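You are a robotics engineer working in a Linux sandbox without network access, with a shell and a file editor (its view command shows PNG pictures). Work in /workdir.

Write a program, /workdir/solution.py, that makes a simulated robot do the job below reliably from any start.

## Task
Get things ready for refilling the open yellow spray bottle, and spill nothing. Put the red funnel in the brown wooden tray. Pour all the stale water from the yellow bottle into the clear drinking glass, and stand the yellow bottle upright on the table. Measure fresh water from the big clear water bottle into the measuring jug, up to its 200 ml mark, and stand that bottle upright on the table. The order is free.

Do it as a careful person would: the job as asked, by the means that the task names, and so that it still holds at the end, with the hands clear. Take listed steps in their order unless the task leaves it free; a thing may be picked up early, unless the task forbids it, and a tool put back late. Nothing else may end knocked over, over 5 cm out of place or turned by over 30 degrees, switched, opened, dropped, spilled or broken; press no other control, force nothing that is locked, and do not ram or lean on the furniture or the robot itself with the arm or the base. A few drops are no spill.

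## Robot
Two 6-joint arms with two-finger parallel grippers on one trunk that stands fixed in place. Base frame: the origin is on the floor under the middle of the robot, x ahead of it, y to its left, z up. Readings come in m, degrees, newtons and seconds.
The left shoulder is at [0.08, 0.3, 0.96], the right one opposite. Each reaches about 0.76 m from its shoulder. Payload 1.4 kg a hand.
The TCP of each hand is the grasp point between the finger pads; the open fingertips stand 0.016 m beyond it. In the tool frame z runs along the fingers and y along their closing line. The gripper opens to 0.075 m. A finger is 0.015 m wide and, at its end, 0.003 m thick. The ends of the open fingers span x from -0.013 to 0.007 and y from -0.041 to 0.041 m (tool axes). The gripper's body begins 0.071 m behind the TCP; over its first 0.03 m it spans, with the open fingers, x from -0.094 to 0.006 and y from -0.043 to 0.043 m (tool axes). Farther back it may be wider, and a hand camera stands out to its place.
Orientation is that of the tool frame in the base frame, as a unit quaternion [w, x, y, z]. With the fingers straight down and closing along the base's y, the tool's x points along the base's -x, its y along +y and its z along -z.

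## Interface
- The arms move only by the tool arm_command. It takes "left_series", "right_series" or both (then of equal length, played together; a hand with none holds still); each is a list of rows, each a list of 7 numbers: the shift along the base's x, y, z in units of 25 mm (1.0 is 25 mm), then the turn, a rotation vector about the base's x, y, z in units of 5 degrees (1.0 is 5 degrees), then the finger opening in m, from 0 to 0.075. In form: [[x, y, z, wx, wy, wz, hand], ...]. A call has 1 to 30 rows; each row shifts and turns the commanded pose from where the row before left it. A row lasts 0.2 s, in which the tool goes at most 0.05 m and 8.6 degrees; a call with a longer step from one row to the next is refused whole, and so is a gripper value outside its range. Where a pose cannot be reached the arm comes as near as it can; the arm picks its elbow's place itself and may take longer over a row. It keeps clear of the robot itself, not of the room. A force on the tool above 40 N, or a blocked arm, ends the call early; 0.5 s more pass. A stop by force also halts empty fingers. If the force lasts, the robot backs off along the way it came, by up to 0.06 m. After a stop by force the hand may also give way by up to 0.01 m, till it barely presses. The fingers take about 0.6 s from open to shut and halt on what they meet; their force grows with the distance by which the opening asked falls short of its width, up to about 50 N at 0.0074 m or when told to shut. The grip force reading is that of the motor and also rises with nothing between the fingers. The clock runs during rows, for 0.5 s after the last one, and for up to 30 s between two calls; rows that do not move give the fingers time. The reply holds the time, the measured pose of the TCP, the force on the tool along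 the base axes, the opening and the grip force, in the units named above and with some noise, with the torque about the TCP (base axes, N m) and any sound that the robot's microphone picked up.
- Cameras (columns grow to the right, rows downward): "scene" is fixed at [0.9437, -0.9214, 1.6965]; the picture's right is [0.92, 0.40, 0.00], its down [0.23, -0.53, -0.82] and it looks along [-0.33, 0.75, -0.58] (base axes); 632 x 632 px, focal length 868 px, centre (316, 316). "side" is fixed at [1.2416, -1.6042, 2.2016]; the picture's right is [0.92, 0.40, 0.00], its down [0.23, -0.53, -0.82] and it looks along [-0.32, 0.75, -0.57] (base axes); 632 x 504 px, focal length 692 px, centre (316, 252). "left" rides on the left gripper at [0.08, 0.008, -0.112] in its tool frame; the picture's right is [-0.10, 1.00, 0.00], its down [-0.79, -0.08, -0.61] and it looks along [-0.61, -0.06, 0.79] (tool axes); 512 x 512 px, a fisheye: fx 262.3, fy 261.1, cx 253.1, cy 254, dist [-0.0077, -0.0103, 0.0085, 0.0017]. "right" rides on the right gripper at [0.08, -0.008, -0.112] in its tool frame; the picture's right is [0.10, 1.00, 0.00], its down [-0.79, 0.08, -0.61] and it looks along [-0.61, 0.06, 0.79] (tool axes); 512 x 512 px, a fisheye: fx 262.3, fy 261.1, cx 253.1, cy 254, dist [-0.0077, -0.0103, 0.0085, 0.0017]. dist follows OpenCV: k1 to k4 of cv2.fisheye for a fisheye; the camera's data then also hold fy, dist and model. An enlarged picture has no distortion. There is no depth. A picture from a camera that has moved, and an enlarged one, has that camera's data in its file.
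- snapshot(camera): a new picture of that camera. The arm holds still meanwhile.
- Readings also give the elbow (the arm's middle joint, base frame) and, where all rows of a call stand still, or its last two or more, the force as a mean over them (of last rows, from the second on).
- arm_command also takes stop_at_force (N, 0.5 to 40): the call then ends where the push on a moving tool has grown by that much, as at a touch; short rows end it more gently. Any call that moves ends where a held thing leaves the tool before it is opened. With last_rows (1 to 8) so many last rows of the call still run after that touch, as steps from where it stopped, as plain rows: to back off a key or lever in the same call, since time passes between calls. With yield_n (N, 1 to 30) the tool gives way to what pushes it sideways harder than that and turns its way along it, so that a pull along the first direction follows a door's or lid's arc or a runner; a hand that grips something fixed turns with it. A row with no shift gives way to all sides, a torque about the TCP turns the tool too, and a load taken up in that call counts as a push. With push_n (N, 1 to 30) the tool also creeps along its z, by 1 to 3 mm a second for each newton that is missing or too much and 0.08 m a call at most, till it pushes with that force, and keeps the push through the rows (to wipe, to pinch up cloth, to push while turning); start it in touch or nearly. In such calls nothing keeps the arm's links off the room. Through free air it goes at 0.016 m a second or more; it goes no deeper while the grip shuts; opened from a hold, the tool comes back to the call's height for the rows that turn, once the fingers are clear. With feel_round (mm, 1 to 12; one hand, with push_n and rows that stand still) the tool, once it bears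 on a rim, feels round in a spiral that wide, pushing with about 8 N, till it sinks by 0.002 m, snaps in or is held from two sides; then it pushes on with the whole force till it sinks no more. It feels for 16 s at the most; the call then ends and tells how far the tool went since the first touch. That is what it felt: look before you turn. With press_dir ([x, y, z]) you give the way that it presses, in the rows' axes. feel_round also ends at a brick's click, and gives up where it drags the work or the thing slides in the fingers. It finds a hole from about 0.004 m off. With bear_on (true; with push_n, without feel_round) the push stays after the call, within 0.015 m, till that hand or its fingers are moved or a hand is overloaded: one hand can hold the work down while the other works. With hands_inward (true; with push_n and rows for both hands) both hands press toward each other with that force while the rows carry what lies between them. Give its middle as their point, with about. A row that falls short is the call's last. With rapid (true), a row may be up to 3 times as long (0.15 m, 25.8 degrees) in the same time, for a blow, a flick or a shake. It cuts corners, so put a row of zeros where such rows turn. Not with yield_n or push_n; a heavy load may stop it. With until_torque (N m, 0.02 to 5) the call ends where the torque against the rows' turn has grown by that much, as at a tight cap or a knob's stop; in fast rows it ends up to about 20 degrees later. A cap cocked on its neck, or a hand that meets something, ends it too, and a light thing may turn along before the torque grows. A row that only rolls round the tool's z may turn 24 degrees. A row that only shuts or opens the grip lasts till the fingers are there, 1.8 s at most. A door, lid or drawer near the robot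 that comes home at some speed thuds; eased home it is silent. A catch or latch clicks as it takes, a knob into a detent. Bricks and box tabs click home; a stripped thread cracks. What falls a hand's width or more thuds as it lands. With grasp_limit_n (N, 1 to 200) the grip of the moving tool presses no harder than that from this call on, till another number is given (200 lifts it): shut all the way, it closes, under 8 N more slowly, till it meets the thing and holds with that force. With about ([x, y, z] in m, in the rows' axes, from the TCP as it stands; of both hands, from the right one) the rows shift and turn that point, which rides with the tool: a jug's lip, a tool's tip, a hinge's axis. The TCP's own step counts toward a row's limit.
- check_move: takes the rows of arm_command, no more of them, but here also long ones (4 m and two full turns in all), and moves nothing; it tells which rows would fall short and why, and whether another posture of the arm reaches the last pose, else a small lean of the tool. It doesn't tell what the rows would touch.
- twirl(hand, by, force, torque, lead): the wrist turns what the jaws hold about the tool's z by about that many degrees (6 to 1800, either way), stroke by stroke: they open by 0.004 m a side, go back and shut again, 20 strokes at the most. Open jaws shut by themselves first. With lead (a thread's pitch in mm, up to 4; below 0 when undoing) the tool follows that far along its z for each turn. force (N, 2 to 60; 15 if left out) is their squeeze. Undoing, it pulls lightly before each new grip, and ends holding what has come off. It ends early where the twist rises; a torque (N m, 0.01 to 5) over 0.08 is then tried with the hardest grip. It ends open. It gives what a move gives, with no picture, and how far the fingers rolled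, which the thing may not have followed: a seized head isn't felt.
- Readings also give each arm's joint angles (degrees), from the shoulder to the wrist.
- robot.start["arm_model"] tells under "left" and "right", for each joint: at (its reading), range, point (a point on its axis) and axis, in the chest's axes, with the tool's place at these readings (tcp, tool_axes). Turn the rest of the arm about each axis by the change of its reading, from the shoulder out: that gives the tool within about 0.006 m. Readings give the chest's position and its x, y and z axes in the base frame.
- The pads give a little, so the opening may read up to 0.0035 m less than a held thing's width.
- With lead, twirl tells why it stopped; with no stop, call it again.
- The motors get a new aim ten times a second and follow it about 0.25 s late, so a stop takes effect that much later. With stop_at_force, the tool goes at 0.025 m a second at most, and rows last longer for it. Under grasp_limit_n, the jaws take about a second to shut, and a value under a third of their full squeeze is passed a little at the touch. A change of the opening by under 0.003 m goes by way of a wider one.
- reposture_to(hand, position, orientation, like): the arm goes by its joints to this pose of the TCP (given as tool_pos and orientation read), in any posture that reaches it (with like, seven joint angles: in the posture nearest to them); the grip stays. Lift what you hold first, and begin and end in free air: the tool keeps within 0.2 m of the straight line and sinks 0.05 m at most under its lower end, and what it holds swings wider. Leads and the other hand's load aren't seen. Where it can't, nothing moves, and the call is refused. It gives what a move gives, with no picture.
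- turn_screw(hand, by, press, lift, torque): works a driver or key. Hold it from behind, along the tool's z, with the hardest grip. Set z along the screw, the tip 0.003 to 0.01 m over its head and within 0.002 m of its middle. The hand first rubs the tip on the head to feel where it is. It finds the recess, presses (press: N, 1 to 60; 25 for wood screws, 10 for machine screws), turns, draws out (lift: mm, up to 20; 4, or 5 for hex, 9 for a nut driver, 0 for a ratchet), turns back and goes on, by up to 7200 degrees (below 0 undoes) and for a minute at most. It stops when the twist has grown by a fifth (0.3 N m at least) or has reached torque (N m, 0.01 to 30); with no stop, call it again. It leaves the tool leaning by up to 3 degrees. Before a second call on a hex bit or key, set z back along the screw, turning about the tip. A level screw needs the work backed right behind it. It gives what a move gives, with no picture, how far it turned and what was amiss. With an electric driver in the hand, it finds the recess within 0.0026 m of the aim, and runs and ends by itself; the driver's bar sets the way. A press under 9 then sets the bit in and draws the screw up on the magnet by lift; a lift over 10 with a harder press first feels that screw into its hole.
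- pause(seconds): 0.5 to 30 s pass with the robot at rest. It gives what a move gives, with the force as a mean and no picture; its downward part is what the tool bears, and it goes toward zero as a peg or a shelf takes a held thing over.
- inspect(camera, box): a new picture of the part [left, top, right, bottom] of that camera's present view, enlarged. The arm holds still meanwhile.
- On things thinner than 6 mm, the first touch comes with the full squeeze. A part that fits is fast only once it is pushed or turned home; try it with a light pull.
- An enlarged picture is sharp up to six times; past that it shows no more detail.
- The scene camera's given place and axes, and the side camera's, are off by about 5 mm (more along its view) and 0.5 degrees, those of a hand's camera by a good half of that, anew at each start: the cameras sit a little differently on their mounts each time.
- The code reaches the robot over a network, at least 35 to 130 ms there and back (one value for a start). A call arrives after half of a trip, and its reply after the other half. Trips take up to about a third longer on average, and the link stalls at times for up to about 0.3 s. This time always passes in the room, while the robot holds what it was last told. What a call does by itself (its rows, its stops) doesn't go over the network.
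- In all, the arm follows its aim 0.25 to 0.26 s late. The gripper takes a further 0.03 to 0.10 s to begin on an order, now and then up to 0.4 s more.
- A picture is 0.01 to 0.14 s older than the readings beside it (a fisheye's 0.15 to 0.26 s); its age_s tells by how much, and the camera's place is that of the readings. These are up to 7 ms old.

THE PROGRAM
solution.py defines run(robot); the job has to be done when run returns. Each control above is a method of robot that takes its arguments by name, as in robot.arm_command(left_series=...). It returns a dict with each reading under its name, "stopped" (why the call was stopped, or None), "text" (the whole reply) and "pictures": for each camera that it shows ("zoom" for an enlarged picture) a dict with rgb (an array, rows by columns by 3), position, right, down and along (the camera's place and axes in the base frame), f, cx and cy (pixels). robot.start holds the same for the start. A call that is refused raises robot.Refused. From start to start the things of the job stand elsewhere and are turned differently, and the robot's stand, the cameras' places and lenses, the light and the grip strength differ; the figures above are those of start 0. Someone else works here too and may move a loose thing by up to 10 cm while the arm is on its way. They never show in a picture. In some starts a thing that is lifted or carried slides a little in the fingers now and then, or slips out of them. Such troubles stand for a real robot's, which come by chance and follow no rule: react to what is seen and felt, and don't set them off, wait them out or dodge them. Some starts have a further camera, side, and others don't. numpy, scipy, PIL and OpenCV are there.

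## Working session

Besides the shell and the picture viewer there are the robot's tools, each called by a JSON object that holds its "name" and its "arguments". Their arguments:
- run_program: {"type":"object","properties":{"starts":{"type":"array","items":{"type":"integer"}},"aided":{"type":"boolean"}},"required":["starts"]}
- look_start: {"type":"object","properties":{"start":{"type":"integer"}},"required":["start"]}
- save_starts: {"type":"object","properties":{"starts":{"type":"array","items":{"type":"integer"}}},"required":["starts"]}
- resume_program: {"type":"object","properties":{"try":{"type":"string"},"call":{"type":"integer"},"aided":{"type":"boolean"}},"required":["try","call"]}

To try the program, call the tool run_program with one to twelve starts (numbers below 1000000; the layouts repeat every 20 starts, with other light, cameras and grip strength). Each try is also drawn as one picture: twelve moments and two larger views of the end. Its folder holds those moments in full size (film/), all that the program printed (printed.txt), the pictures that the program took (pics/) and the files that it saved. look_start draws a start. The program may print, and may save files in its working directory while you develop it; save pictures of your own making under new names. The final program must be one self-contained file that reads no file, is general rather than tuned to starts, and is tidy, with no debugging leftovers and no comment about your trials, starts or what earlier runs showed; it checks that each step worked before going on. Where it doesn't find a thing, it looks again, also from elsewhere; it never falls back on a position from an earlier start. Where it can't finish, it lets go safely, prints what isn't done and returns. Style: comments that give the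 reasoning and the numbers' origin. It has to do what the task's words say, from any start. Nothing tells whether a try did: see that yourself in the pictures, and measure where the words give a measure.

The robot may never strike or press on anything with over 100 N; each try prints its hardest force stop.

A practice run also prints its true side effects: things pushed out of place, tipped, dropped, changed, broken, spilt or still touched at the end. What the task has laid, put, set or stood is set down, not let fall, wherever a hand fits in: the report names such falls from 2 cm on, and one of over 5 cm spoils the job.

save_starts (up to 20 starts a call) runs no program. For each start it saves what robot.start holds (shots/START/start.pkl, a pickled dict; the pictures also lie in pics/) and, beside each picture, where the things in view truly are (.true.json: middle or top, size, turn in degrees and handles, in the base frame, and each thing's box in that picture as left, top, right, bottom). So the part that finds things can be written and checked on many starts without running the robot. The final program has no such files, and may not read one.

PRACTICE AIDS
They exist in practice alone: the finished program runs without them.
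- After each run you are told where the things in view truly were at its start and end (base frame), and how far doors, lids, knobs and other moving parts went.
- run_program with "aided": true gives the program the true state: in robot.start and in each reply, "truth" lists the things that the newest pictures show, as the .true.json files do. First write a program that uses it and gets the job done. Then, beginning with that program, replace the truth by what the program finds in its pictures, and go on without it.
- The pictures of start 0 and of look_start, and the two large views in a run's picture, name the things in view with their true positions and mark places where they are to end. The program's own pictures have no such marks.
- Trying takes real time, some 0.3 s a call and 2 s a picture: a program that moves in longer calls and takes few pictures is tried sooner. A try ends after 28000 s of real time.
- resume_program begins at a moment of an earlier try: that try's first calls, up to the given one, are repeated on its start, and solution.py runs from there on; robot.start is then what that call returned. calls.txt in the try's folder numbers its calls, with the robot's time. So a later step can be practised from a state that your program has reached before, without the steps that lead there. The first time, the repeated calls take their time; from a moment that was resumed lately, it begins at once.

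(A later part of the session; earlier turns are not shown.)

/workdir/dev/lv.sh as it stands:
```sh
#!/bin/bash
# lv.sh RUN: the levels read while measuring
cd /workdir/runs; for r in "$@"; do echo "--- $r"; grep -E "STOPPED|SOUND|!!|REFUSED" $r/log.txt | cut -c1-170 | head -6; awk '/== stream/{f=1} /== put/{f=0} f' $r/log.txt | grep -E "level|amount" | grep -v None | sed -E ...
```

View /workdir/view/a.png

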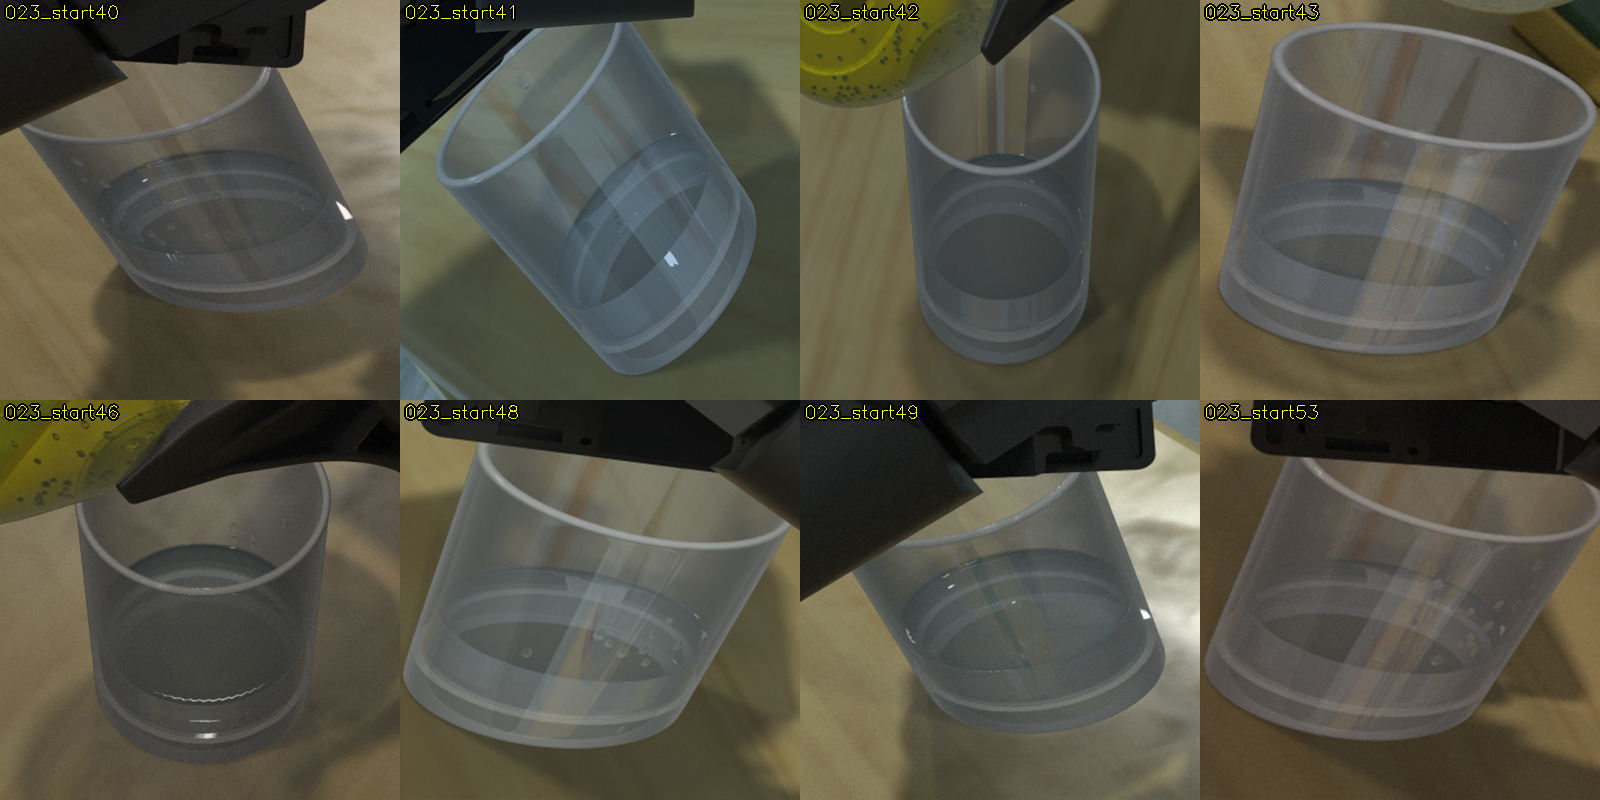

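{"name": "run_program", "arguments": {"starts": [44,45,47,50,51,52,54,55,56,57,58,59], "aided": false}}

```text
start 44: the program ran to its end; ended at 385 s after 457 calls; force stops 0; side effects: none; picture: runs/024_start44/film.png
truly, at the start (base frame, m): funnel middle [0.276, 0.087, 0.782], turned -116.0 degrees; tray top [0.73, 0.04, 0.759], turned -90.0 degrees; yellow spray bottle middle [0.626, 0.316, 0.827], turned -107.0 degrees; tumbler middle [0.393, 0.239, 0.796], turned -68.0 degrees; pine table top [0.578, 0.25, 0.75], turned -90.0 degrees; big water bottle middle [0.473, -0.169, 0.908], turned -2.0 degrees; measuring jug middle [0.519, 0.026, 0.822], turned -101.0 degrees; sponge middle [0.56, 0.45, 0.766]; paper towel middle [0.629, -0.349, 0.757], its own corners [[0.542, -0.284, 0.754], [0.541, -0.286, 0.755], [0.735, -0.329, 0.757], [0.735, -0.328, 0.756]], 54% lying open; paper towel middle [0.628, -0.347, 0.755], its own corners [[0.541, -0.283, 0.752], [0.541, -0.283, 0.753], [0.734, -0.326, 0.755], [0.734, -0.326, 0.755]], 54% lying open; paper towel middle [0.636, -0.333, 0.751], its own corners [[0.576, -0.271, 0.75], [0.576, -0.271, 0.751], [0.72, -0.311, 0.751], [0.72, -0.311, 0.75]], 54% lying open; paper towel middle [0.637, -0.335, 0.752], its own corners [[0.575, -0.273, 0.752], [0.575, -0.274, 0.752], [0.722, -0.313, 0.752], [0.722, -0.313, 0.751]], 55% lying open; paper towel middle [0.642, -0.346, 0.754], its own corners [[0.568, -0.28, 0.754], [0.568, -0.28, 0.755], [0.74, -0.327, 0.754], [0.74, -0.327, 0.753]], 54% lying open; paper towel middle [0.644, -0.344, 0.753], its own corners [[0.572, -0.275, 0.753], [0.572, -0.275, 0.753], [0.742, -0.33, 0.751], [0.742, -0.329, 0.75]], 54% lying open; teaspoon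 middle [0.555, 0.59, 0.757], turned -82.0 degrees; hand mirror middle [0.69, 0.53, 0.756], turned -86.0 degrees
truly, at the end (base frame, m): funnel middle [0.72, 0.094, 0.791], turned -41.0 degrees; tray top [0.73, 0.04, 0.759], turned -90.0 degrees; yellow spray bottle middle [0.633, 0.315, 0.827], turned -107.0 degrees; tumbler middle [0.393, 0.239, 0.796], turned -68.0 degrees; pine table top [0.578, 0.25, 0.75], turned -90.0 degrees; big water bottle middle [0.475, -0.173, 0.908], turned -5.0 degrees; measuring jug middle [0.519, 0.026, 0.822], turned -101.0 degrees
truly, parts that move: blue sprayer nozzle turns from 0 (shut) to 180 (open) degrees: 180 at the start, 180 to 180 on the way, 180 at the end; blue sprayer trigger turns from 0 (shut) to 24 (open) degrees: -0 at the start, -0 to -0 on the way, -0 at the end; yellow sprayer nozzle turns from 0 (shut) to 180 (open) degrees: 180 at the start, 180 to 180 on the way, 180 at the end; yellow sprayer trigger turns from 0 (shut) to 24 (open) degrees: -0 at the start, -0 to -0 on the way, -0 at the end
Done: putting the funnel in the tray.
Done: emptying the yellow bottle into the glass and standing it up.
Done: measuring 200 ml into the jug and standing the big bottle up.
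The jug holds about 196 ml.

start 45: the program ran to its end; ended at 425 s after 547 calls; force stops 0; side effects: none; picture: runs/024_start45/film.png
truly, at the start (base frame, m): funnel middle [0.354, -0.039, 0.782], turned 8.0 degrees; tray top [0.73, -0.01, 0.759], turned -90.0 degrees; yellow spray bottle middle [0.548, 0.186, 0.827], turned 25.0 degrees; tumbler middle [0.394, 0.167, 0.796], turned -79.0 degrees; pine table top [0.578, 0.2, 0.75], turned -90.0 degrees; big water bottle middle [0.609, -0.257, 0.908], turned -155.0 degrees; measuring jug middle [0.53, -0.035, 0.822], turned -90.0 degrees; sponge middle [0.56, 0.4, 0.766]; paper towel middle [0.628, -0.397, 0.755], its own corners [[0.541, -0.333, 0.752], [0.541, -0.333, 0.753], [0.734, -0.376, 0.755], [0.734, -0.376, 0.755]], 54% lying open; paper towel middle [0.629, -0.399, 0.757], its own corners [[0.542, -0.334, 0.754], [0.541, -0.336, 0.755], [0.735, -0.379, 0.757], [0.735, -0.378, 0.756]], 54% lying open; paper towel middle [0.636, -0.383, 0.751], its own corners [[0.576, -0.321, 0.75], [0.576, -0.321, 0.751], [0.72, -0.361, 0.751], [0.72, -0.361, 0.75]], 54% lying open; paper towel middle [0.637, -0.385, 0.752], its own corners [[0.575, -0.323, 0.752], [0.575, -0.324, 0.752], [0.722, -0.363, 0.752], [0.722, -0.363, 0.751]], 55% lying open; paper towel middle [0.642, -0.396, 0.754], its own corners [[0.568, -0.33, 0.754], [0.568, -0.33, 0.755], [0.74, -0.377, 0.754], [0.74, -0.377, 0.753]], 54% lying open; paper towel middle [0.644, -0.394, 0.753], its own corners [[0.572, -0.325, 0.753], [0.572, -0.325, 0.753], [0.742, -0.38, 0.751], [0.742, -0.379, 0.75]], 54% lying open; teaspoon middle [0.555, 0.54, 0.757], turned -82.0 degrees; hand mirror middle [0.69, 0.48, 0.756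], turned -86.0 degrees
truly, at the end (base frame, m): funnel middle [0.697, -0.068, 0.791], turned -10.0 degrees; tray top [0.73, -0.01, 0.759], turned -90.0 degrees; yellow spray bottle middle [0.552, 0.184, 0.827], turned 24.0 degrees; tumbler middle [0.394, 0.167, 0.796], turned -79.0 degrees; pine table top [0.578, 0.2, 0.75], turned -90.0 degrees; big water bottle middle [0.641, -0.259, 0.908], turned -156.0 degrees; measuring jug middle [0.53, -0.035, 0.822], turned -90.0 degrees
truly, parts that move: blue sprayer trigger turns from 0 (shut) to 24 (open) degrees: -0 at the start, -0 to -0 on the way, -0 at the end; yellow sprayer trigger turns from 0 (shut) to 24 (open) degrees: -0 at the start, -0 to -0 on the way, -0 at the end; yellow sprayer nozzle turns from 0 (shut) to 180 (open) degrees: 180 at the start, 180 to 180 on the way, 180 at the end; blue sprayer nozzle turns from 0 (shut) to 180 (open) degrees: 180 at the start, 180 to 180 on the way, 180 at the end
Planning anew: the funnel did not stay in place.
Trouble: a pose is out of the right arm's reach.
Done: putting the funnel in the tray.
Done: emptying the yellow bottle into the glass and standing it up.
Done: measuring 200 ml into the jug and standing the big bottle up.
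The jug holds about 198 ml.

start 47: the program ran to its end; ended at 422 s after 488 calls; force stops 0; side effects: none; picture: runs/024_start47/film.png
truly, at the start (base frame, m): funnel middle [0.281, 0.034, 0.782], turned 80.0 degrees; tray top [0.73, 0.04, 0.759], turned -90.0 degrees; yellow spray bottle middle [0.494, 0.303, 0.827], turned 17.0 degrees; tumbler middle [0.307, 0.217, 0.796], turned -13.0 degrees; pine table top [0.578, 0.25, 0.75], turned -90.0 degrees; big water bottle middle [0.451, -0.2, 0.908], turned -60.0 degrees; measuring jug middle [0.527, 0.033, 0.822], turned -93.0 degrees; sponge middle [0.56, 0.45, 0.766]; paper towel middle [0.629, -0.349, 0.757], its own corners [[0.542, -0.284, 0.754], [0.541, -0.286, 0.755], [0.735, -0.329, 0.757], [0.735, -0.328, 0.756]], 54% lying open; paper towel middle [0.628, -0.347, 0.755], its own corners [[0.541, -0.283, 0.752], [0.541, -0.283, 0.753], [0.734, -0.326, 0.755], [0.734, -0.326, 0.755]], 54% lying open; paper towel middle [0.636, -0.333, 0.751], its own corners [[0.576, -0.271, 0.75], [0.576, -0.271, 0.751], [0.72, -0.311, 0.751], [0.72, -0.311, 0.75]], 54% lying open; paper towel middle [0.637, -0.335, 0.752], its own corners [[0.575, -0.273, 0.752], [0.575, -0.274, 0.752], [0.722, -0.313, 0.752], [0.722, -0.313, 0.751]], 55% lying open; paper towel middle [0.642, -0.346, 0.754], its own corners [[0.568, -0.28, 0.754], [0.568, -0.28, 0.755], [0.74, -0.327, 0.754], [0.74, -0.327, 0.753]], 54% lying open; paper towel middle [0.644, -0.344, 0.753], its own corners [[0.572, -0.275, 0.753], [0.572, -0.275, 0.753], [0.742, -0.33, 0.751], [0.742, -0.329, 0.75]], 54% lying open; teaspoon middle [0.555, 0.59, 0.757], turned -82.0 degrees; hand mirror middle [0.69, 0.53, 0.756],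 turned -86.0 degrees
truly, at the end (base frame, m): funnel middle [0.713, 0.097, 0.791], turned -178.0 degrees; tray top [0.73, 0.04, 0.759], turned -90.0 degrees; yellow spray bottle middle [0.499, 0.303, 0.827], turned 17.0 degrees; tumbler middle [0.307, 0.217, 0.796], turned -13.0 degrees; pine table top [0.578, 0.25, 0.75], turned -90.0 degrees; big water bottle middle [0.452, -0.205, 0.908], turned -60.0 degrees; measuring jug middle [0.527, 0.033, 0.822], turned -93.0 degrees
truly, parts that move: blue sprayer nozzle turns from 0 (shut) to 180 (open) degrees: 180 at the start, 180 to 180 on the way, 180 at the end; blue sprayer trigger turns from 0 (shut) to 24 (open) degrees: -0 at the start, -0 to -0 on the way, -0 at the end; yellow sprayer nozzle turns from 0 (shut) to 180 (open) degrees: 180 at the start, 180 to 180 on the way, 180 at the end; yellow sprayer trigger turns from 0 (shut) to 24 (open) degrees: -0 at the start, -0 to -0 on the way, -0 at the end; kitchen scale tare button slides from 0 (shut) to 2 (open) mm: -0 at the start, -0 to -0 on the way, -0 at the end
Done: putting the funnel in the tray.
Done: emptying the yellow bottle into the glass and standing it up.
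Done: measuring 200 ml into the jug and standing the big bottle up.
The jug holds about 197 ml.

start 50: the program ran to its end; ended at 425 s after 490 calls; force stops 0; side effects: none; picture: runs/024_start50/film.png
truly, at the start (base frame, m): funnel middle [0.291, -0.058, 0.782], turned 43.0 degrees; tray top [0.73, 0.09, 0.759], turned -90.0 degrees; yellow spray bottle middle [0.499, 0.215, 0.827], turned -15.0 degrees; tumbler middle [0.284, 0.194, 0.796], turned 141.0 degrees; pine table top [0.578, 0.3, 0.75], turned -90.0 degrees; big water bottle middle [0.519, -0.109, 0.908], turned -20.0 degrees; measuring jug middle [0.49, 0.066, 0.822], turned -15.0 degrees; paper towel middle [0.629, -0.299, 0.757], its own corners [[0.542, -0.234, 0.754], [0.541, -0.236, 0.755], [0.735, -0.279, 0.757], [0.735, -0.278, 0.756]], 54% lying open; paper towel middle [0.628, -0.297, 0.755], its own corners [[0.541, -0.233, 0.752], [0.541, -0.233, 0.753], [0.734, -0.276, 0.755], [0.734, -0.276, 0.755]], 54% lying open; paper towel middle [0.636, -0.283, 0.751], its own corners [[0.576, -0.221, 0.75], [0.576, -0.221, 0.751], [0.72, -0.261, 0.751], [0.72, -0.261, 0.75]], 54% lying open; paper towel middle [0.637, -0.285, 0.752], its own corners [[0.575, -0.223, 0.752], [0.575, -0.224, 0.752], [0.722, -0.263, 0.752], [0.722, -0.263, 0.751]], 55% lying open; paper towel middle [0.642, -0.296, 0.754], its own corners [[0.568, -0.23, 0.754], [0.568, -0.23, 0.755], [0.74, -0.277, 0.754], [0.74, -0.277, 0.753]], 54% lying open; paper towel middle [0.644, -0.294, 0.753], its own corners [[0.572, -0.225, 0.753], [0.572, -0.225, 0.753], [0.742, -0.28, 0.751], [0.742, -0.279, 0.75]], 54% lying open; sponge middle [0.56, 0.5, 0.766]; teaspoon middle [0.555, 0.64,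 0.757], turned -82.0 degrees; hand mirror middle [0.69, 0.58, 0.756], turned -86.0 degrees
truly, at the end (base frame, m): funnel middle [0.689, 0.155, 0.791], turned 116.0 degrees; tray top [0.73, 0.09, 0.759], turned -90.0 degrees; yellow spray bottle middle [0.502, 0.214, 0.827], turned -14.0 degrees; tumbler middle [0.284, 0.194, 0.796], turned 141.0 degrees; pine table top [0.578, 0.3, 0.75], turned -90.0 degrees; big water bottle middle [0.523, -0.11, 0.908], turned -27.0 degrees; measuring jug middle [0.49, 0.066, 0.822], turned -15.0 degrees
truly, parts that move: blue sprayer nozzle turns from 0 (shut) to 180 (open) degrees: 180 at the start, 180 to 180 on the way, 180 at the end; blue sprayer trigger turns from 0 (shut) to 24 (open) degrees: -0 at the start, -0 to -0 on the way, -0 at the end; yellow sprayer trigger turns from 0 (shut) to 24 (open) degrees: -0 at the start, -0 to -0 on the way, -0 at the end
Planning anew: the big bottle did not stay in place.
Done: putting the funnel in the tray.
Done: emptying the yellow bottle into the glass and standing it up.
Done: measuring 200 ml into the jug and standing the big bottle up.
The jug holds about 200 ml.

start 51: the program ran to its end; ended at 426 s after 490 calls; force stops 0; side effects: none; picture: runs/024_start51/film.png
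truly, at the start (base frame, m): funnel middle [0.347, -0.131, 0.782], turned 2.0 degrees; tray top [0.73, 0.04, 0.759], turned -90.0 degrees; yellow spray bottle middle [0.438, 0.33, 0.827], turned -149.0 degrees; tumbler middle [0.379, 0.177, 0.796], turned 48.0 degrees; pine table top [0.578, 0.25, 0.75], turned -90.0 degrees; big water bottle middle [0.405, -0.242, 0.908], turned -81.0 degrees; measuring jug middle [0.53, 0.015, 0.822], turned -90.0 degrees; paper towel middle [0.629, -0.349, 0.757], its own corners [[0.542, -0.284, 0.754], [0.541, -0.286, 0.755], [0.735, -0.329, 0.757], [0.735, -0.328, 0.756]], 54% lying open; paper towel middle [0.628, -0.347, 0.755], its own corners [[0.541, -0.283, 0.752], [0.541, -0.283, 0.753], [0.734, -0.326, 0.755], [0.734, -0.326, 0.755]], 54% lying open; paper towel middle [0.636, -0.333, 0.751], its own corners [[0.576, -0.271, 0.75], [0.576, -0.271, 0.751], [0.72, -0.311, 0.751], [0.72, -0.311, 0.75]], 54% lying open; paper towel middle [0.637, -0.335, 0.752], its own corners [[0.575, -0.273, 0.752], [0.575, -0.274, 0.752], [0.722, -0.313, 0.752], [0.722, -0.313, 0.751]], 55% lying open; paper towel middle [0.642, -0.346, 0.754], its own corners [[0.568, -0.28, 0.754], [0.568, -0.28, 0.755], [0.74, -0.327, 0.754], [0.74, -0.327, 0.753]], 54% lying open; paper towel middle [0.644, -0.344, 0.753], its own corners [[0.572, -0.275, 0.753], [0.572, -0.275, 0.753], [0.742, -0.33, 0.751], [0.742, -0.329, 0.75]], 54% lying open; sponge middle [0.56, 0.45, 0.766]; bottle cap middle [0.8, -0.2, 0.759], turned -90.0 degrees; teaspoon middle [0.555, 0.59, 0.757], turned -82.0 degrees
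truly, at the end (base frame, m): funnel middle [0.723, 0.102, 0.791], turned 44.0 degrees; tray top [0.73, 0.04, 0.759], turned -90.0 degrees; yellow spray bottle middle [0.44, 0.328, 0.827], turned -149.0 degrees; tumbler middle [0.379, 0.177, 0.796], turned 48.0 degrees; pine table top [0.578, 0.25, 0.75], turned -90.0 degrees; big water bottle middle [0.404, -0.241, 0.908], turned -90.0 degrees; measuring jug middle [0.53, 0.015, 0.822], turned -90.0 degrees
truly, parts that move: yellow sprayer nozzle turns from 0 (shut) to 180 (open) degrees: 180 at the start, 180 to 180 on the way, 180 at the end; blue sprayer trigger turns from 0 (shut) to 24 (open) degrees: -0 at the start, -0 to -0 on the way, -0 at the end; blue sprayer nozzle turns from 0 (shut) to 180 (open) degrees: 180 at the start, 180 to 180 on the way, 180 at the end; yellow sprayer trigger turns from 0 (shut) to 24 (open) degrees: -0 at the start, -0 to -0 on the way, -0 at the end; kitchen scale tare button slides from 0 (shut) to 2 (open) mm: -0 at the start, -0 to -0 on the way, -0 at the end
Planning anew: the funnel did not stay in place.
Done: putting the funnel in the tray.
Done: emptying the yellow bottle into the glass and standing it up.
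Done: measuring 200 ml into the jug and standing the big bottle up.
The jug holds about 200 ml.

start 52: the program ran to its end; ended at 473 s after 581 calls; force stops 0; side effects: none; picture: runs/024_start52/film.png
truly, at the start (base frame, m): funnel middle [0.321, -0.093, 0.782], turned 2.0 degrees; tray top [0.68, 0.04, 0.759], turned -90.0 degrees; yellow spray bottle middle [0.599, 0.266, 0.827], turned 106.0 degrees; tumbler middle [0.226, 0.169, 0.796], turned 52.0 degrees; pine table top [0.528, 0.25, 0.75], turned -90.0 degrees; big water bottle middle [0.421, -0.266, 0.908], turned 17.0 degrees; measuring jug middle [0.415, 0.126, 0.822], turned -20.0 degrees; sponge middle [0.51, 0.45, 0.766]; paper towel middle [0.579, -0.349, 0.757], its own corners [[0.492, -0.284, 0.754], [0.491, -0.286, 0.755], [0.685, -0.329, 0.757], [0.685, -0.328, 0.756]], 54% lying open; paper towel middle [0.578, -0.347, 0.755], its own corners [[0.491, -0.283, 0.752], [0.491, -0.283, 0.753], [0.684, -0.326, 0.755], [0.684, -0.326, 0.755]], 54% lying open; paper towel middle [0.587, -0.335, 0.752], its own corners [[0.525, -0.273, 0.752], [0.525, -0.274, 0.752], [0.672, -0.313, 0.752], [0.672, -0.313, 0.751]], 55% lying open; paper towel middle [0.586, -0.333, 0.751], its own corners [[0.526, -0.271, 0.75], [0.526, -0.271, 0.751], [0.67, -0.311, 0.751], [0.67, -0.311, 0.75]], 54% lying open; paper towel middle [0.592, -0.346, 0.754], its own corners [[0.518, -0.28, 0.754], [0.518, -0.28, 0.755], [0.69, -0.327, 0.754], [0.69, -0.327, 0.753]], 54% lying open; paper towel middle [0.594, -0.344, 0.753], its own corners [[0.522, -0.275, 0.753], [0.522, -0.275, 0.753], [0.692, -0.33, 0.751], [0.692, -0.329, 0.75]], 54% lying open; teaspoon middle [0.505, 0.59,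 0.757], turned -82.0 degrees; hand mirror middle [0.64, 0.53, 0.756], turned -86.0 degrees
truly, at the end (base frame, m): funnel middle [0.673, -0.024, 0.791], turned -40.0 degrees; tray top [0.68, 0.04, 0.759], turned -90.0 degrees; yellow spray bottle middle [0.605, 0.268, 0.827], turned 106.0 degrees; tumbler middle [0.226, 0.169, 0.796], turned 52.0 degrees; pine table top [0.528, 0.25, 0.75], turned -90.0 degrees; big water bottle middle [0.421, -0.271, 0.908], turned 17.0 degrees; measuring jug middle [0.415, 0.126, 0.822], turned -20.0 degrees
truly, parts that move: blue sprayer trigger turns from 0 (shut) to 24 (open) degrees: -0 at the start, -0 to -0 on the way, -0 at the end; blue sprayer nozzle turns from 0 (shut) to 180 (open) degrees: 180 at the start, 180 to 180 on the way, 180 at the end; yellow sprayer trigger turns from 0 (shut) to 24 (open) degrees: -0 at the start, -0 to -0 on the way, -0 at the end; yellow sprayer nozzle turns from 0 (shut) to 180 (open) degrees: 180 at the start, 180 to 180 on the way, 180 at the end
Planning anew: the funnel did not stay in place.
Done: putting the funnel in the tray.
Done: emptying the yellow bottle into the glass and standing it up.
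Done: measuring 200 ml into the jug and standing the big bottle up.
The jug holds about 199 ml.

start 54: the program ran to its end; ended at 460 s after 579 calls; force stops 0; side effects: none; picture: runs/024_start54/film.png
truly, at the start (base frame, m): funnel middle [0.22, -0.121, 0.782], turned 74.0 degrees; tray top [0.68, -0.01, 0.759], turned -90.0 degrees; yellow spray bottle middle [0.421, 0.214, 0.827], turned -29.0 degrees; tumbler middle [0.236, 0.152, 0.796], turned -40.0 degrees; pine table top [0.528, 0.2, 0.75], turned -90.0 degrees; big water bottle middle [0.367, -0.242, 0.908], turned -15.0 degrees; measuring jug middle [0.444, -0.063, 0.822], turned -101.0 degrees; paper towel middle [0.579, -0.399, 0.757], its own corners [[0.492, -0.334, 0.754], [0.491, -0.336, 0.755], [0.685, -0.379, 0.757], [0.685, -0.378, 0.756]], 54% lying open; paper towel middle [0.578, -0.397, 0.755], its own corners [[0.491, -0.333, 0.752], [0.491, -0.333, 0.753], [0.684, -0.376, 0.755], [0.684, -0.376, 0.755]], 54% lying open; paper towel middle [0.586, -0.383, 0.751], its own corners [[0.526, -0.321, 0.75], [0.526, -0.321, 0.751], [0.67, -0.361, 0.751], [0.67, -0.361, 0.75]], 54% lying open; paper towel middle [0.587, -0.385, 0.752], its own corners [[0.525, -0.323, 0.752], [0.525, -0.324, 0.752], [0.672, -0.363, 0.752], [0.672, -0.363, 0.751]], 55% lying open; paper towel middle [0.592, -0.396, 0.754], its own corners [[0.518, -0.33, 0.754], [0.518, -0.33, 0.755], [0.69, -0.377, 0.754], [0.69, -0.377, 0.753]], 54% lying open; paper towel middle [0.594, -0.394, 0.753], its own corners [[0.522, -0.325, 0.753], [0.522, -0.325, 0.753], [0.692, -0.38, 0.751], [0.692, -0.379, 0.75]], 54% lying open; sponge middle [0.51, 0.4, 0.766]; teaspoon middle [0.505, 0.54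, 0.757], turned -82.0 degrees; bottle cap middle [0.75, -0.25, 0.759], turned -90.0 degrees
truly, at the end (base frame, m): funnel middle [0.665, 0.05, 0.791], turned -165.0 degrees; tray top [0.68, -0.01, 0.759], turned -90.0 degrees; yellow spray bottle middle [0.425, 0.215, 0.827], turned -29.0 degrees; tumbler middle [0.236, 0.152, 0.796], turned -40.0 degrees; pine table top [0.528, 0.2, 0.75], turned -90.0 degrees; big water bottle middle [0.37, -0.247, 0.908], turned -15.0 degrees; measuring jug middle [0.444, -0.063, 0.822], turned -101.0 degrees
truly, parts that move: blue sprayer nozzle turns from 0 (shut) to 180 (open) degrees: 180 at the start, 180 to 180 on the way, 180 at the end; blue sprayer trigger turns from 0 (shut) to 24 (open) degrees: -0 at the start, -0 to -0 on the way, -0 at the end; yellow sprayer trigger turns from 0 (shut) to 24 (open) degrees: -0 at the start, -0 to -0 on the way, -0 at the end; kitchen scale tare button slides from 0 (shut) to 2 (open) mm: -0 at the start, -0 to -0 on the way, -0 at the end; yellow sprayer nozzle turns from 0 (shut) to 180 (open) degrees: 180 at the start, 180 to 180 on the way, 180 at the end
Done: putting the funnel in the tray.
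Done: emptying the yellow bottle into the glass and standing it up.
Done: measuring 200 ml into the jug and standing the big bottle up.
The jug holds about 199 ml.

start 55: the program ran to its end; ended at 525 s after 650 calls; force stops 0; side effects: yellow sprayer was dropped, not set down; picture: runs/024_start55/film.png
truly, at the start (base frame, m): funnel middle [0.328, -0.085, 0.782], turned 168.0 degrees; tray top [0.68, 0.04, 0.759], turned -90.0 degrees; yellow spray bottle middle [0.601, 0.296, 0.827], turned -116.0 degrees; tumbler middle [0.297, 0.147, 0.796], turned 92.0 degrees; pine table top [0.528, 0.25, 0.75], turned -90.0 degrees; big water bottle middle [0.389, -0.231, 0.908], turned 35.0 degrees; measuring jug middle [0.458, 0.073, 0.822], turned 179.0 degrees; paper towel middle [0.579, -0.349, 0.757], its own corners [[0.492, -0.284, 0.754], [0.491, -0.286, 0.755], [0.685, -0.329, 0.757], [0.685, -0.328, 0.756]], 54% lying open; paper towel middle [0.578, -0.347, 0.755], its own corners [[0.491, -0.283, 0.752], [0.491, -0.283, 0.753], [0.684, -0.326, 0.755], [0.684, -0.326, 0.755]], 54% lying open; paper towel middle [0.587, -0.335, 0.752], its own corners [[0.525, -0.273, 0.752], [0.525, -0.274, 0.752], [0.672, -0.313, 0.752], [0.672, -0.313, 0.751]], 55% lying open; paper towel middle [0.586, -0.333, 0.751], its own corners [[0.526, -0.271, 0.75], [0.526, -0.271, 0.751], [0.67, -0.311, 0.751], [0.67, -0.311, 0.75]], 54% lying open; paper towel middle [0.592, -0.346, 0.754], its own corners [[0.518, -0.28, 0.754], [0.518, -0.28, 0.755], [0.69, -0.327, 0.754], [0.69, -0.327, 0.753]], 54% lying open; paper towel middle [0.594, -0.344, 0.753], its own corners [[0.522, -0.275, 0.753], [0.522, -0.275, 0.753], [0.692, -0.33, 0.751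], [0.692, -0.329, 0.75]], 54% lying open; sponge middle [0.51, 0.45, 0.766]; bottle cap middle [0.75, -0.2, 0.759], turned -90.0 degrees; teaspoon middle [0.505, 0.59, 0.757], turned -82.0 degrees
truly, at the end (base frame, m): funnel middle [0.636, 0.099, 0.791], turned 175.0 degrees; tray top [0.68, 0.04, 0.759], turned -90.0 degrees; yellow spray bottle middle [0.577, 0.259, 0.827], turned -131.0 degrees; tumbler middle [0.297, 0.147, 0.796], turned 92.0 degrees; pine table top [0.528, 0.25, 0.75], turned -90.0 degrees; big water bottle middle [0.41, -0.254, 0.908], turned 39.0 degrees; measuring jug middle [0.458, 0.073, 0.822], turned 179.0 degrees
truly, parts that move: blue sprayer nozzle turns from 0 (shut) to 180 (open) degrees: 180 at the start, 180 to 180 on the way, 180 at the end; blue sprayer trigger turns from 0 (shut) to 24 (open) degrees: -0 at the start, -0 to -0 on the way, -0 at the end; yellow sprayer nozzle turns from 0 (shut) to 180 (open) degrees: 180 at the start, 180 to 180 on the way, 180 at the end; yellow sprayer trigger turns from 0 (shut) to 24 (open) degrees: -0 at the start, -0 to -0 on the way, -0 at the end
Trouble: the left arm was stopped: stopped in row 5 (left hand): the held thing left the tool; the commanded pose is now the measured one.
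Trouble: the yellow bottle slides in the fingers.
Planning anew: the big bottle did not stay in place.
Trouble: the yellow bottle has slipped out of the fingers.
Done: putting the funnel in the tray.
Done: emptying the yellow bottle into the glass and standing it up.
Done: measuring 200 ml into the jug and standing the big bottle up.
The jug holds about 201 ml.

start 56: the program ran to its end; ended at 458 s after 527 calls; force stops 0; side effects: none; picture: runs/024_start56/film.png
truly, at the start (base frame, m): funnel middle [0.23, 0.039, 0.782], turned -94.0 degrees; tray top [0.68, 0.04, 0.759], turned -90.0 degrees; yellow spray bottle middle [0.491, 0.29, 0.827], turned 2.0 degrees; tumbler middle [0.281, 0.204, 0.796], turned 127.0 degrees; pine table top [0.528, 0.25, 0.75], turned -90.0 degrees; big water bottle middle [0.318, -0.132, 0.908], turned 177.0 degrees; measuring jug middle [0.465, -0.002, 0.822], turned -109.0 degrees; sponge middle [0.51, 0.45, 0.766]; paper towel middle [0.579, -0.349, 0.757], its own corners [[0.492, -0.284, 0.754], [0.491, -0.286, 0.755], [0.685, -0.329, 0.757], [0.685, -0.328, 0.756]], 54% lying open; paper towel middle [0.578, -0.347, 0.755], its own corners [[0.491, -0.283, 0.752], [0.491, -0.283, 0.753], [0.684, -0.326, 0.755], [0.684, -0.326, 0.755]], 54% lying open; paper towel middle [0.586, -0.333, 0.751], its own corners [[0.526, -0.271, 0.75], [0.526, -0.271, 0.751], [0.67, -0.311, 0.751], [0.67, -0.311, 0.75]], 54% lying open; paper towel middle [0.587, -0.335, 0.752], its own corners [[0.525, -0.273, 0.752], [0.525, -0.274, 0.752], [0.672, -0.313, 0.752], [0.672, -0.313, 0.751]], 55% lying open; paper towel middle [0.592, -0.346, 0.754], its own corners [[0.518, -0.28, 0.754], [0.518, -0.28, 0.755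], [0.69, -0.327, 0.754], [0.69, -0.327, 0.753]], 54% lying open; paper towel middle [0.594, -0.344, 0.753], its own corners [[0.522, -0.275, 0.753], [0.522, -0.275, 0.753], [0.692, -0.33, 0.751], [0.692, -0.329, 0.75]], 54% lying open; teaspoon middle [0.505, 0.59, 0.757], turned -82.0 degrees; hand mirror middle [0.64, 0.53, 0.756], turned -86.0 degrees
truly, at the end (base frame, m): funnel middle [0.637, -0.015, 0.791], turned 172.0 degrees; tray top [0.68, 0.04, 0.759], turned -90.0 degrees; yellow spray bottle middle [0.494, 0.289, 0.827], turned 3.0 degrees; tumbler middle [0.281, 0.204, 0.796], turned 128.0 degrees; pine table top [0.528, 0.25, 0.75], turned -90.0 degrees; big water bottle middle [0.321, -0.136, 0.908], turned -180.0 degrees; measuring jug middle [0.465, -0.002, 0.822], turned -109.0 degrees
truly, parts that move: blue sprayer trigger turns from 0 (shut) to 24 (open) degrees: -0 at the start, -0 to -0 on the way, -0 at the end; yellow sprayer trigger turns from 0 (shut) to 24 (open) degrees: -0 at the start, -0 to -0 on the way, -0 at the end; yellow sprayer nozzle turns from 0 (shut) to 180 (open) degrees: 180 at the start, 180 to 180 on the way, 180 at the end; blue sprayer nozzle turns from 0 (shut) to 180 (open) degrees: 180 at the start, 180 to 180 on the way, 180 at the end; kitchen scale tare button slides from 0 (shut) to 2 (open) mm: -0 at the start, -0 to -0 on the way, -0 at the end
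Planning anew: the funnel did not stay in place.
Done: putting the funnel in the tray.
Done: emptying the yellow bottle into the glass and standing it up.
Done: measuring 200 ml into the jug and standing the big bottle up.
The jug holds about 199 ml.

start 57: the program ran to its end; ended at 387 s after 436 calls; force stops 0; side effects: none; picture: runs/024_start57/film.png
truly, at the start (base frame, m): funnel middle [0.432, 0.031, 0.782], turned -46.0 degrees; tray top [0.735, 0.368, 0.759], turned -45.0 degrees; yellow spray bottle middle [0.395, 0.442, 0.827], turned -151.0 degrees; tumbler middle [0.341, 0.163, 0.796], turned -161.0 degrees; pine table top [0.479, 0.409, 0.75], turned -45.0 degrees; big water bottle middle [0.742, 0.018, 0.908], turned -161.0 degrees; measuring jug middle [0.576, 0.213, 0.822], turned -148.0 degrees; sponge middle [0.325, 0.537, 0.766]; wooden tray middle [0.735, 0.368, 0.781], turned -45.0 degrees; teaspoon middle [0.223, 0.633, 0.757], turned -37.0 degrees; hand mirror middle [0.361, 0.686, 0.756], turned -41.0 degrees
truly, at the end (base frame, m): funnel middle [0.693, 0.398, 0.791], turned -53.0 degrees; tray top [0.735, 0.368, 0.759], turned -45.0 degrees; yellow spray bottle middle [0.402, 0.444, 0.827], turned -151.0 degrees; tumbler middle [0.341, 0.163, 0.796], turned -161.0 degrees; pine table top [0.479, 0.409, 0.75], turned -45.0 degrees; big water bottle middle [0.735, 0.017, 0.908], turned 180.0 degrees; measuring jug middle [0.576, 0.213, 0.822], turned -147.0 degrees; sponge middle [0.325, 0.537, 0.766]
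truly, parts that move: blue sprayer nozzle turns from 0 (shut) to 180 (open) degrees: 180 at the start, 180 to 180 on the way, 180 at the end; blue sprayer trigger turns from 0 (shut) to 24 (open) degrees: -0 at the start, -0 to -0 on the way, -0 at the end; yellow sprayer nozzle turns from 0 (shut) to 180 (open) degrees: 180 at the start, 180 to 180 on the way, 180 at the end; yellow sprayer trigger turns from 0 (shut) to 24 (open) degrees: -0 at the start, -0 to -0 on the way, -0 at the end
Done: putting the funnel in the tray.
Done: emptying the yellow bottle into the glass and standing it up.
Done: measuring 200 ml into the jug and standing the big bottle up.
The jug holds about 208 ml.

start 58: the program ran to its end; ended at 428 s after 476 calls; force stops 0; side effects: none; picture: runs/024_start58/film.png
truly, at the start (base frame, m): funnel middle [0.312, 0.015, 0.782], turned -70.0 degrees; tray top [0.68, 0.04, 0.759], turned -90.0 degrees; yellow spray bottle middle [0.502, 0.194, 0.827], turned 110.0 degrees; tumbler middle [0.367, 0.196, 0.796], turned -48.0 degrees; pine table top [0.528, 0.25, 0.75], turned -90.0 degrees; big water bottle middle [0.408, -0.165, 0.908], turned 53.0 degrees; measuring jug middle [0.471, 0.038, 0.822], turned 91.0 degrees; paper towel middle [0.579, -0.349, 0.757], its own corners [[0.492, -0.284, 0.754], [0.491, -0.286, 0.755], [0.685, -0.329, 0.757], [0.685, -0.328, 0.756]], 54% lying open; paper towel middle [0.578, -0.347, 0.755], its own corners [[0.491, -0.283, 0.752], [0.491, -0.283, 0.753], [0.684, -0.326, 0.755], [0.684, -0.326, 0.755]], 54% lying open; sponge middle [0.51, 0.45, 0.766]; paper towel middle [0.586, -0.333, 0.751], its own corners [[0.526, -0.271, 0.75], [0.526, -0.271, 0.751],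 [0.67, -0.311, 0.751], [0.67, -0.311, 0.75]], 54% lying open; paper towel middle [0.587, -0.335, 0.752], its own corners [[0.525, -0.273, 0.752], [0.525, -0.274, 0.752], [0.672, -0.313, 0.752], [0.672, -0.313, 0.751]], 55% lying open; paper towel middle [0.592, -0.346, 0.754], its own corners [[0.518, -0.28, 0.754], [0.518, -0.28, 0.755], [0.69, -0.327, 0.754], [0.69, -0.327, 0.753]], 54% lying open; paper towel middle [0.594, -0.344, 0.753], its own corners [[0.522, -0.275, 0.753], [0.522, -0.275, 0.753], [0.692, -0.33, 0.751], [0.692, -0.329, 0.75]], 54% lying open; teaspoon middle [0.505, 0.59, 0.757], turned -82.0 degrees; hand mirror middle [0.64, 0.53, 0.756], turned -86.0 degrees
truly, at the end (base frame, m): funnel middle [0.648, 0.095, 0.791], turned -61.0 degrees; tray top [0.68, 0.04, 0.759], turned -90.0 degrees; yellow spray bottle middle [0.503, 0.191, 0.827], turned 109.0 degrees; tumbler middle [0.367, 0.196, 0.796], turned -48.0 degrees; pine table top [0.528, 0.25, 0.75], turned -90.0 degrees; big water bottle middle [0.41, -0.171, 0.908], turned 52.0 degrees; measuring jug middle [0.471, 0.038, 0.822], turned 91.0 degrees
truly, parts that move: blue sprayer nozzle turns from 0 (shut) to 180 (open) degrees: 180 at the start, 180 to 180 on the way, 180 at the end; blue sprayer trigger turns from 0 (shut) to 24 (open) degrees: -0 at the start, -0 to -0 on the way, -0 at the end; yellow sprayer trigger turns from 0 (shut) to 24 (open) degrees: -0 at the start, -0 to -0 on the way, -0 at the end; yellow sprayer nozzle turns from 0 (shut) to 180 (open) degrees: 180 at the start, 180 to 180 on the way, 180 at the end
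Done: putting the funnel in the tray.
Done: emptying the yellow bottle into the glass and standing it up.
Done: measuring 200 ml into the jug and standing the big bottle up.
The jug holds about 197 ml.

start 59: the program ran to its end; ended at 421 s after 436 calls; force stops 0; side effects: none; picture: runs/024_start59/film.png
truly, at the start (base frame, m): funnel middle [0.38, -0.05, 0.782], turned -76.0 degrees; tray top [0.73, 0.09, 0.759], turned -90.0 degrees; yellow spray bottle middle [0.656, 0.332, 0.827], turned 11.0 degrees; tumbler middle [0.31, 0.2, 0.796], turned 175.0 degrees; pine table top [0.578, 0.3, 0.75], turned -90.0 degrees; big water bottle middle [0.472, -0.161, 0.908], turned -98.0 degrees; measuring jug middle [0.474, 0.146, 0.822], turned 9.0 degrees; paper towel middle [0.629, -0.299, 0.757], its own corners [[0.542, -0.234, 0.754], [0.541, -0.236, 0.755], [0.735, -0.279, 0.757], [0.735, -0.278, 0.756]], 54% lying open; paper towel middle [0.628, -0.297, 0.755], its own corners [[0.541, -0.233, 0.752], [0.541, -0.233, 0.753], [0.734, -0.276, 0.755], [0.734, -0.276, 0.755]], 54% lying open; paper towel middle [0.636, -0.283, 0.751], its own corners [[0.576, -0.221, 0.75], [0.576, -0.221, 0.751], [0.72, -0.261, 0.751], [0.72, -0.261, 0.75]], 54% lying open; paper towel middle [0.637, -0.285, 0.752], its own corners [[0.575, -0.223, 0.752], [0.575, -0.224, 0.752], [0.722, -0.263, 0.752], [0.722, -0.263, 0.751]], 55% lying open; paper towel middle [0.642, -0.296, 0.754], its own corners [[0.568, -0.23, 0.754], [0.568, -0.23, 0.755], [0.74, -0.277, 0.754], [0.74, -0.277, 0.753]], 54% lying open; paper towel middle [0.644, -0.294, 0.753], its own corners [[0.572, -0.225, 0.753], [0.572, -0.225, 0.753], [0.742, -0.28, 0.751], [0.742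, -0.279, 0.75]], 54% lying open; sponge middle [0.56, 0.5, 0.766]; teaspoon middle [0.555, 0.64, 0.757], turned -82.0 degrees; hand mirror middle [0.69, 0.58, 0.756], turned -86.0 degrees
truly, at the end (base frame, m): funnel middle [0.717, 0.145, 0.791], turned -53.0 degrees; tray top [0.73, 0.09, 0.759], turned -90.0 degrees; yellow spray bottle middle [0.669, 0.33, 0.827], turned 11.0 degrees; tumbler middle [0.31, 0.2, 0.796], turned 175.0 degrees; pine table top [0.578, 0.3, 0.75], turned -90.0 degrees; big water bottle middle [0.473, -0.165, 0.908], turned -95.0 degrees; measuring jug middle [0.474, 0.146, 0.822], turned 9.0 degrees
truly, parts that move: blue sprayer nozzle turns from 0 (shut) to 180 (open) degrees: 180 at the start, 180 to 180 on the way, 180 at the end; blue sprayer trigger turns from 0 (shut) to 24 (open) degrees: -0 at the start, -0 to -0 on the way, -0 at the end; yellow sprayer nozzle turns from 0 (shut) to 180 (open) degrees: 180 at the start, 180 to 180 on the way, 180 at the end; yellow sprayer trigger turns from 0 (shut) to 24 (open) degrees: -0 at the start, -0 to -0 on the way, -0 at the end
Done: putting the funnel in the tray.
Done: emptying the yellow bottle into the glass and standing it up.
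Done: measuring 200 ml into the jug and standing the big bottle up.
The jug holds about 214 ml.
```

```bash
cd /workdir/runs; cp -r ../src ../bak_src_1700; ../dev/lv.sh 024_start57 024_start59 2>&1 | cut -c1-620; echo; grep -v "hand [lr] \|way \|level\|err {" 024_start55/log.txt | cut -c1-150 | sed -n '8,75p'
```

```text
--- 024_start57
325s 89@91.3;326s 77@92.8;327s 107@94.2;328s 136@94.4;328s 158@96.4;333s 208@91.8;333s    amount 208;

--- 024_start59
351s 84@92.2;352s 97@93.3;353s 113@94.5;354s 156@94.7;358s 175@89.2;364s 214@90.9;364s    amount 214;


16 13s == take funnel wall 44
42 50s    taken left 0.0149 32.0 tilt 1.6
47 50s      load 0.88 d [ 1.8 -1.7  0.8] tilt 1.7 > 2.0 w 0.0149
47 50s == put l fun wall 118
66 63s      load 0.84 d [ 0.1 -1.2 -0.9] tilt 0.1 > 1.4 w 0.0149
73 70s      lowered: foot 13.2 tilt 0.6
87 82s == take yellow bottle wall 191
120 113s STOPPED stopped in row 5 (left hand): the held thing left the tool; the commanded pose is now the measured one
121 115s    regain
122 116s !! arrive the left arm was stopped: stopped in row 5 (left hand): the held thing left the tool; the commanded pose is now the measured one 
122 116s == clear_hands  wall 248
122 116s == put l yel wall 248
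123 117s !! arrive the yellow bottle slides in the fingers 
123 117s == put l yel wall 250
128 118s      load 0.71 d [ -2.    0.6 -67.3] tilt 2.4 > 1.3 w 0.0236
136 126s      lowered: foot -0.3 tilt 2.1
148 137s == take big bottle wall 296
187 171s    taken left 0.0665 30.6 tilt 0.5
192 171s      load 0.61 d [ 0.2  0.4 -4.8] tilt 0.5 > 0.4 w 0.0665
192 171s == pour l big wall 385
216 184s      load 0.29 d [0. 0. 0.] tilt 54.5 > 54.5 w 0.0665
242 200s      load 0.35 d [-0.  0. -0.] tilt 83.1 > 83.1 w 0.0665
246 202s    gauge ['right', 'scene']
246 202s == stream l big wall 495
362 281s    amount 201
370 287s == put l big wall 2579
403 307s      load 0.47 d [-3.1 -1.3  0.1] tilt 0.2 > 2.1 w 0.0653
413 315s      lowered: foot -1.7 tilt 1.2
425 326s == clear_hands  wall 2748
430 328s      search big 4 old 0.34/1.0 new 0.64 [ 17. -17.   0.]
435 330s      search big 4 old 0.35/1.0 new 0.64 [ 17. -17.   0.]
437 330s !! review the big bottle did not stay in place 
450 343s == take yellow bottle wall 2809
477 368s    taken left 0.0613 32.5 tilt 1.0
482 368s      load 0.78 d [-0.6 -0.8 -1.1] tilt 1.0 > 0.7 w 0.0613
482 368s == pour l yel wall 2887
485 373s STOPPED stopped in row 10 (left hand): the held thing left the tool; the commanded pose is now the measured one
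486 374s    regain
487 375s !! arrive the yellow bottle has slipped out of the fingers 
492 382s == clear_hands  wall 2915
500 387s      search yel 4 old 0.41/1.0 new 0.69 [ 24. 225.   0.]
503 387s == clear_hands  wall 2948
504 387s == take yellow bottle wall 2951
531 416s    taken left 0.0606 31.7 tilt 0.8
536 416s      load 0.81 d [-0.2  0.   0.8] tilt 1.0 > 0.7 w 0.0606
536 416s == pour l yel wall 3054
537 419s      WIDTH 0.0606 0.0587
547 427s      load 0.78 d [ 0.3  5.1 -0.8] tilt 65.3 > 64.5 w 0.0587
563 440s      load 0.81 d [-0.1  0.5 -0.5] tilt 83.0 > 82.3 w 0.0587
570 443s    gauge ['right', 'scene', 'side']
570 443s == empty l yel wall 3176
591 474s == put l yel wall 3395
613 492s      load 0.76 d [-0.6  0.5  1.5] tilt 0.1 > 0.6 w 0.0583
623 502s      lowered: foot 0.5 tilt 1.4
636 513s == clear_hands  wall 3503
650 525s end wall 3524 cpu 46
```

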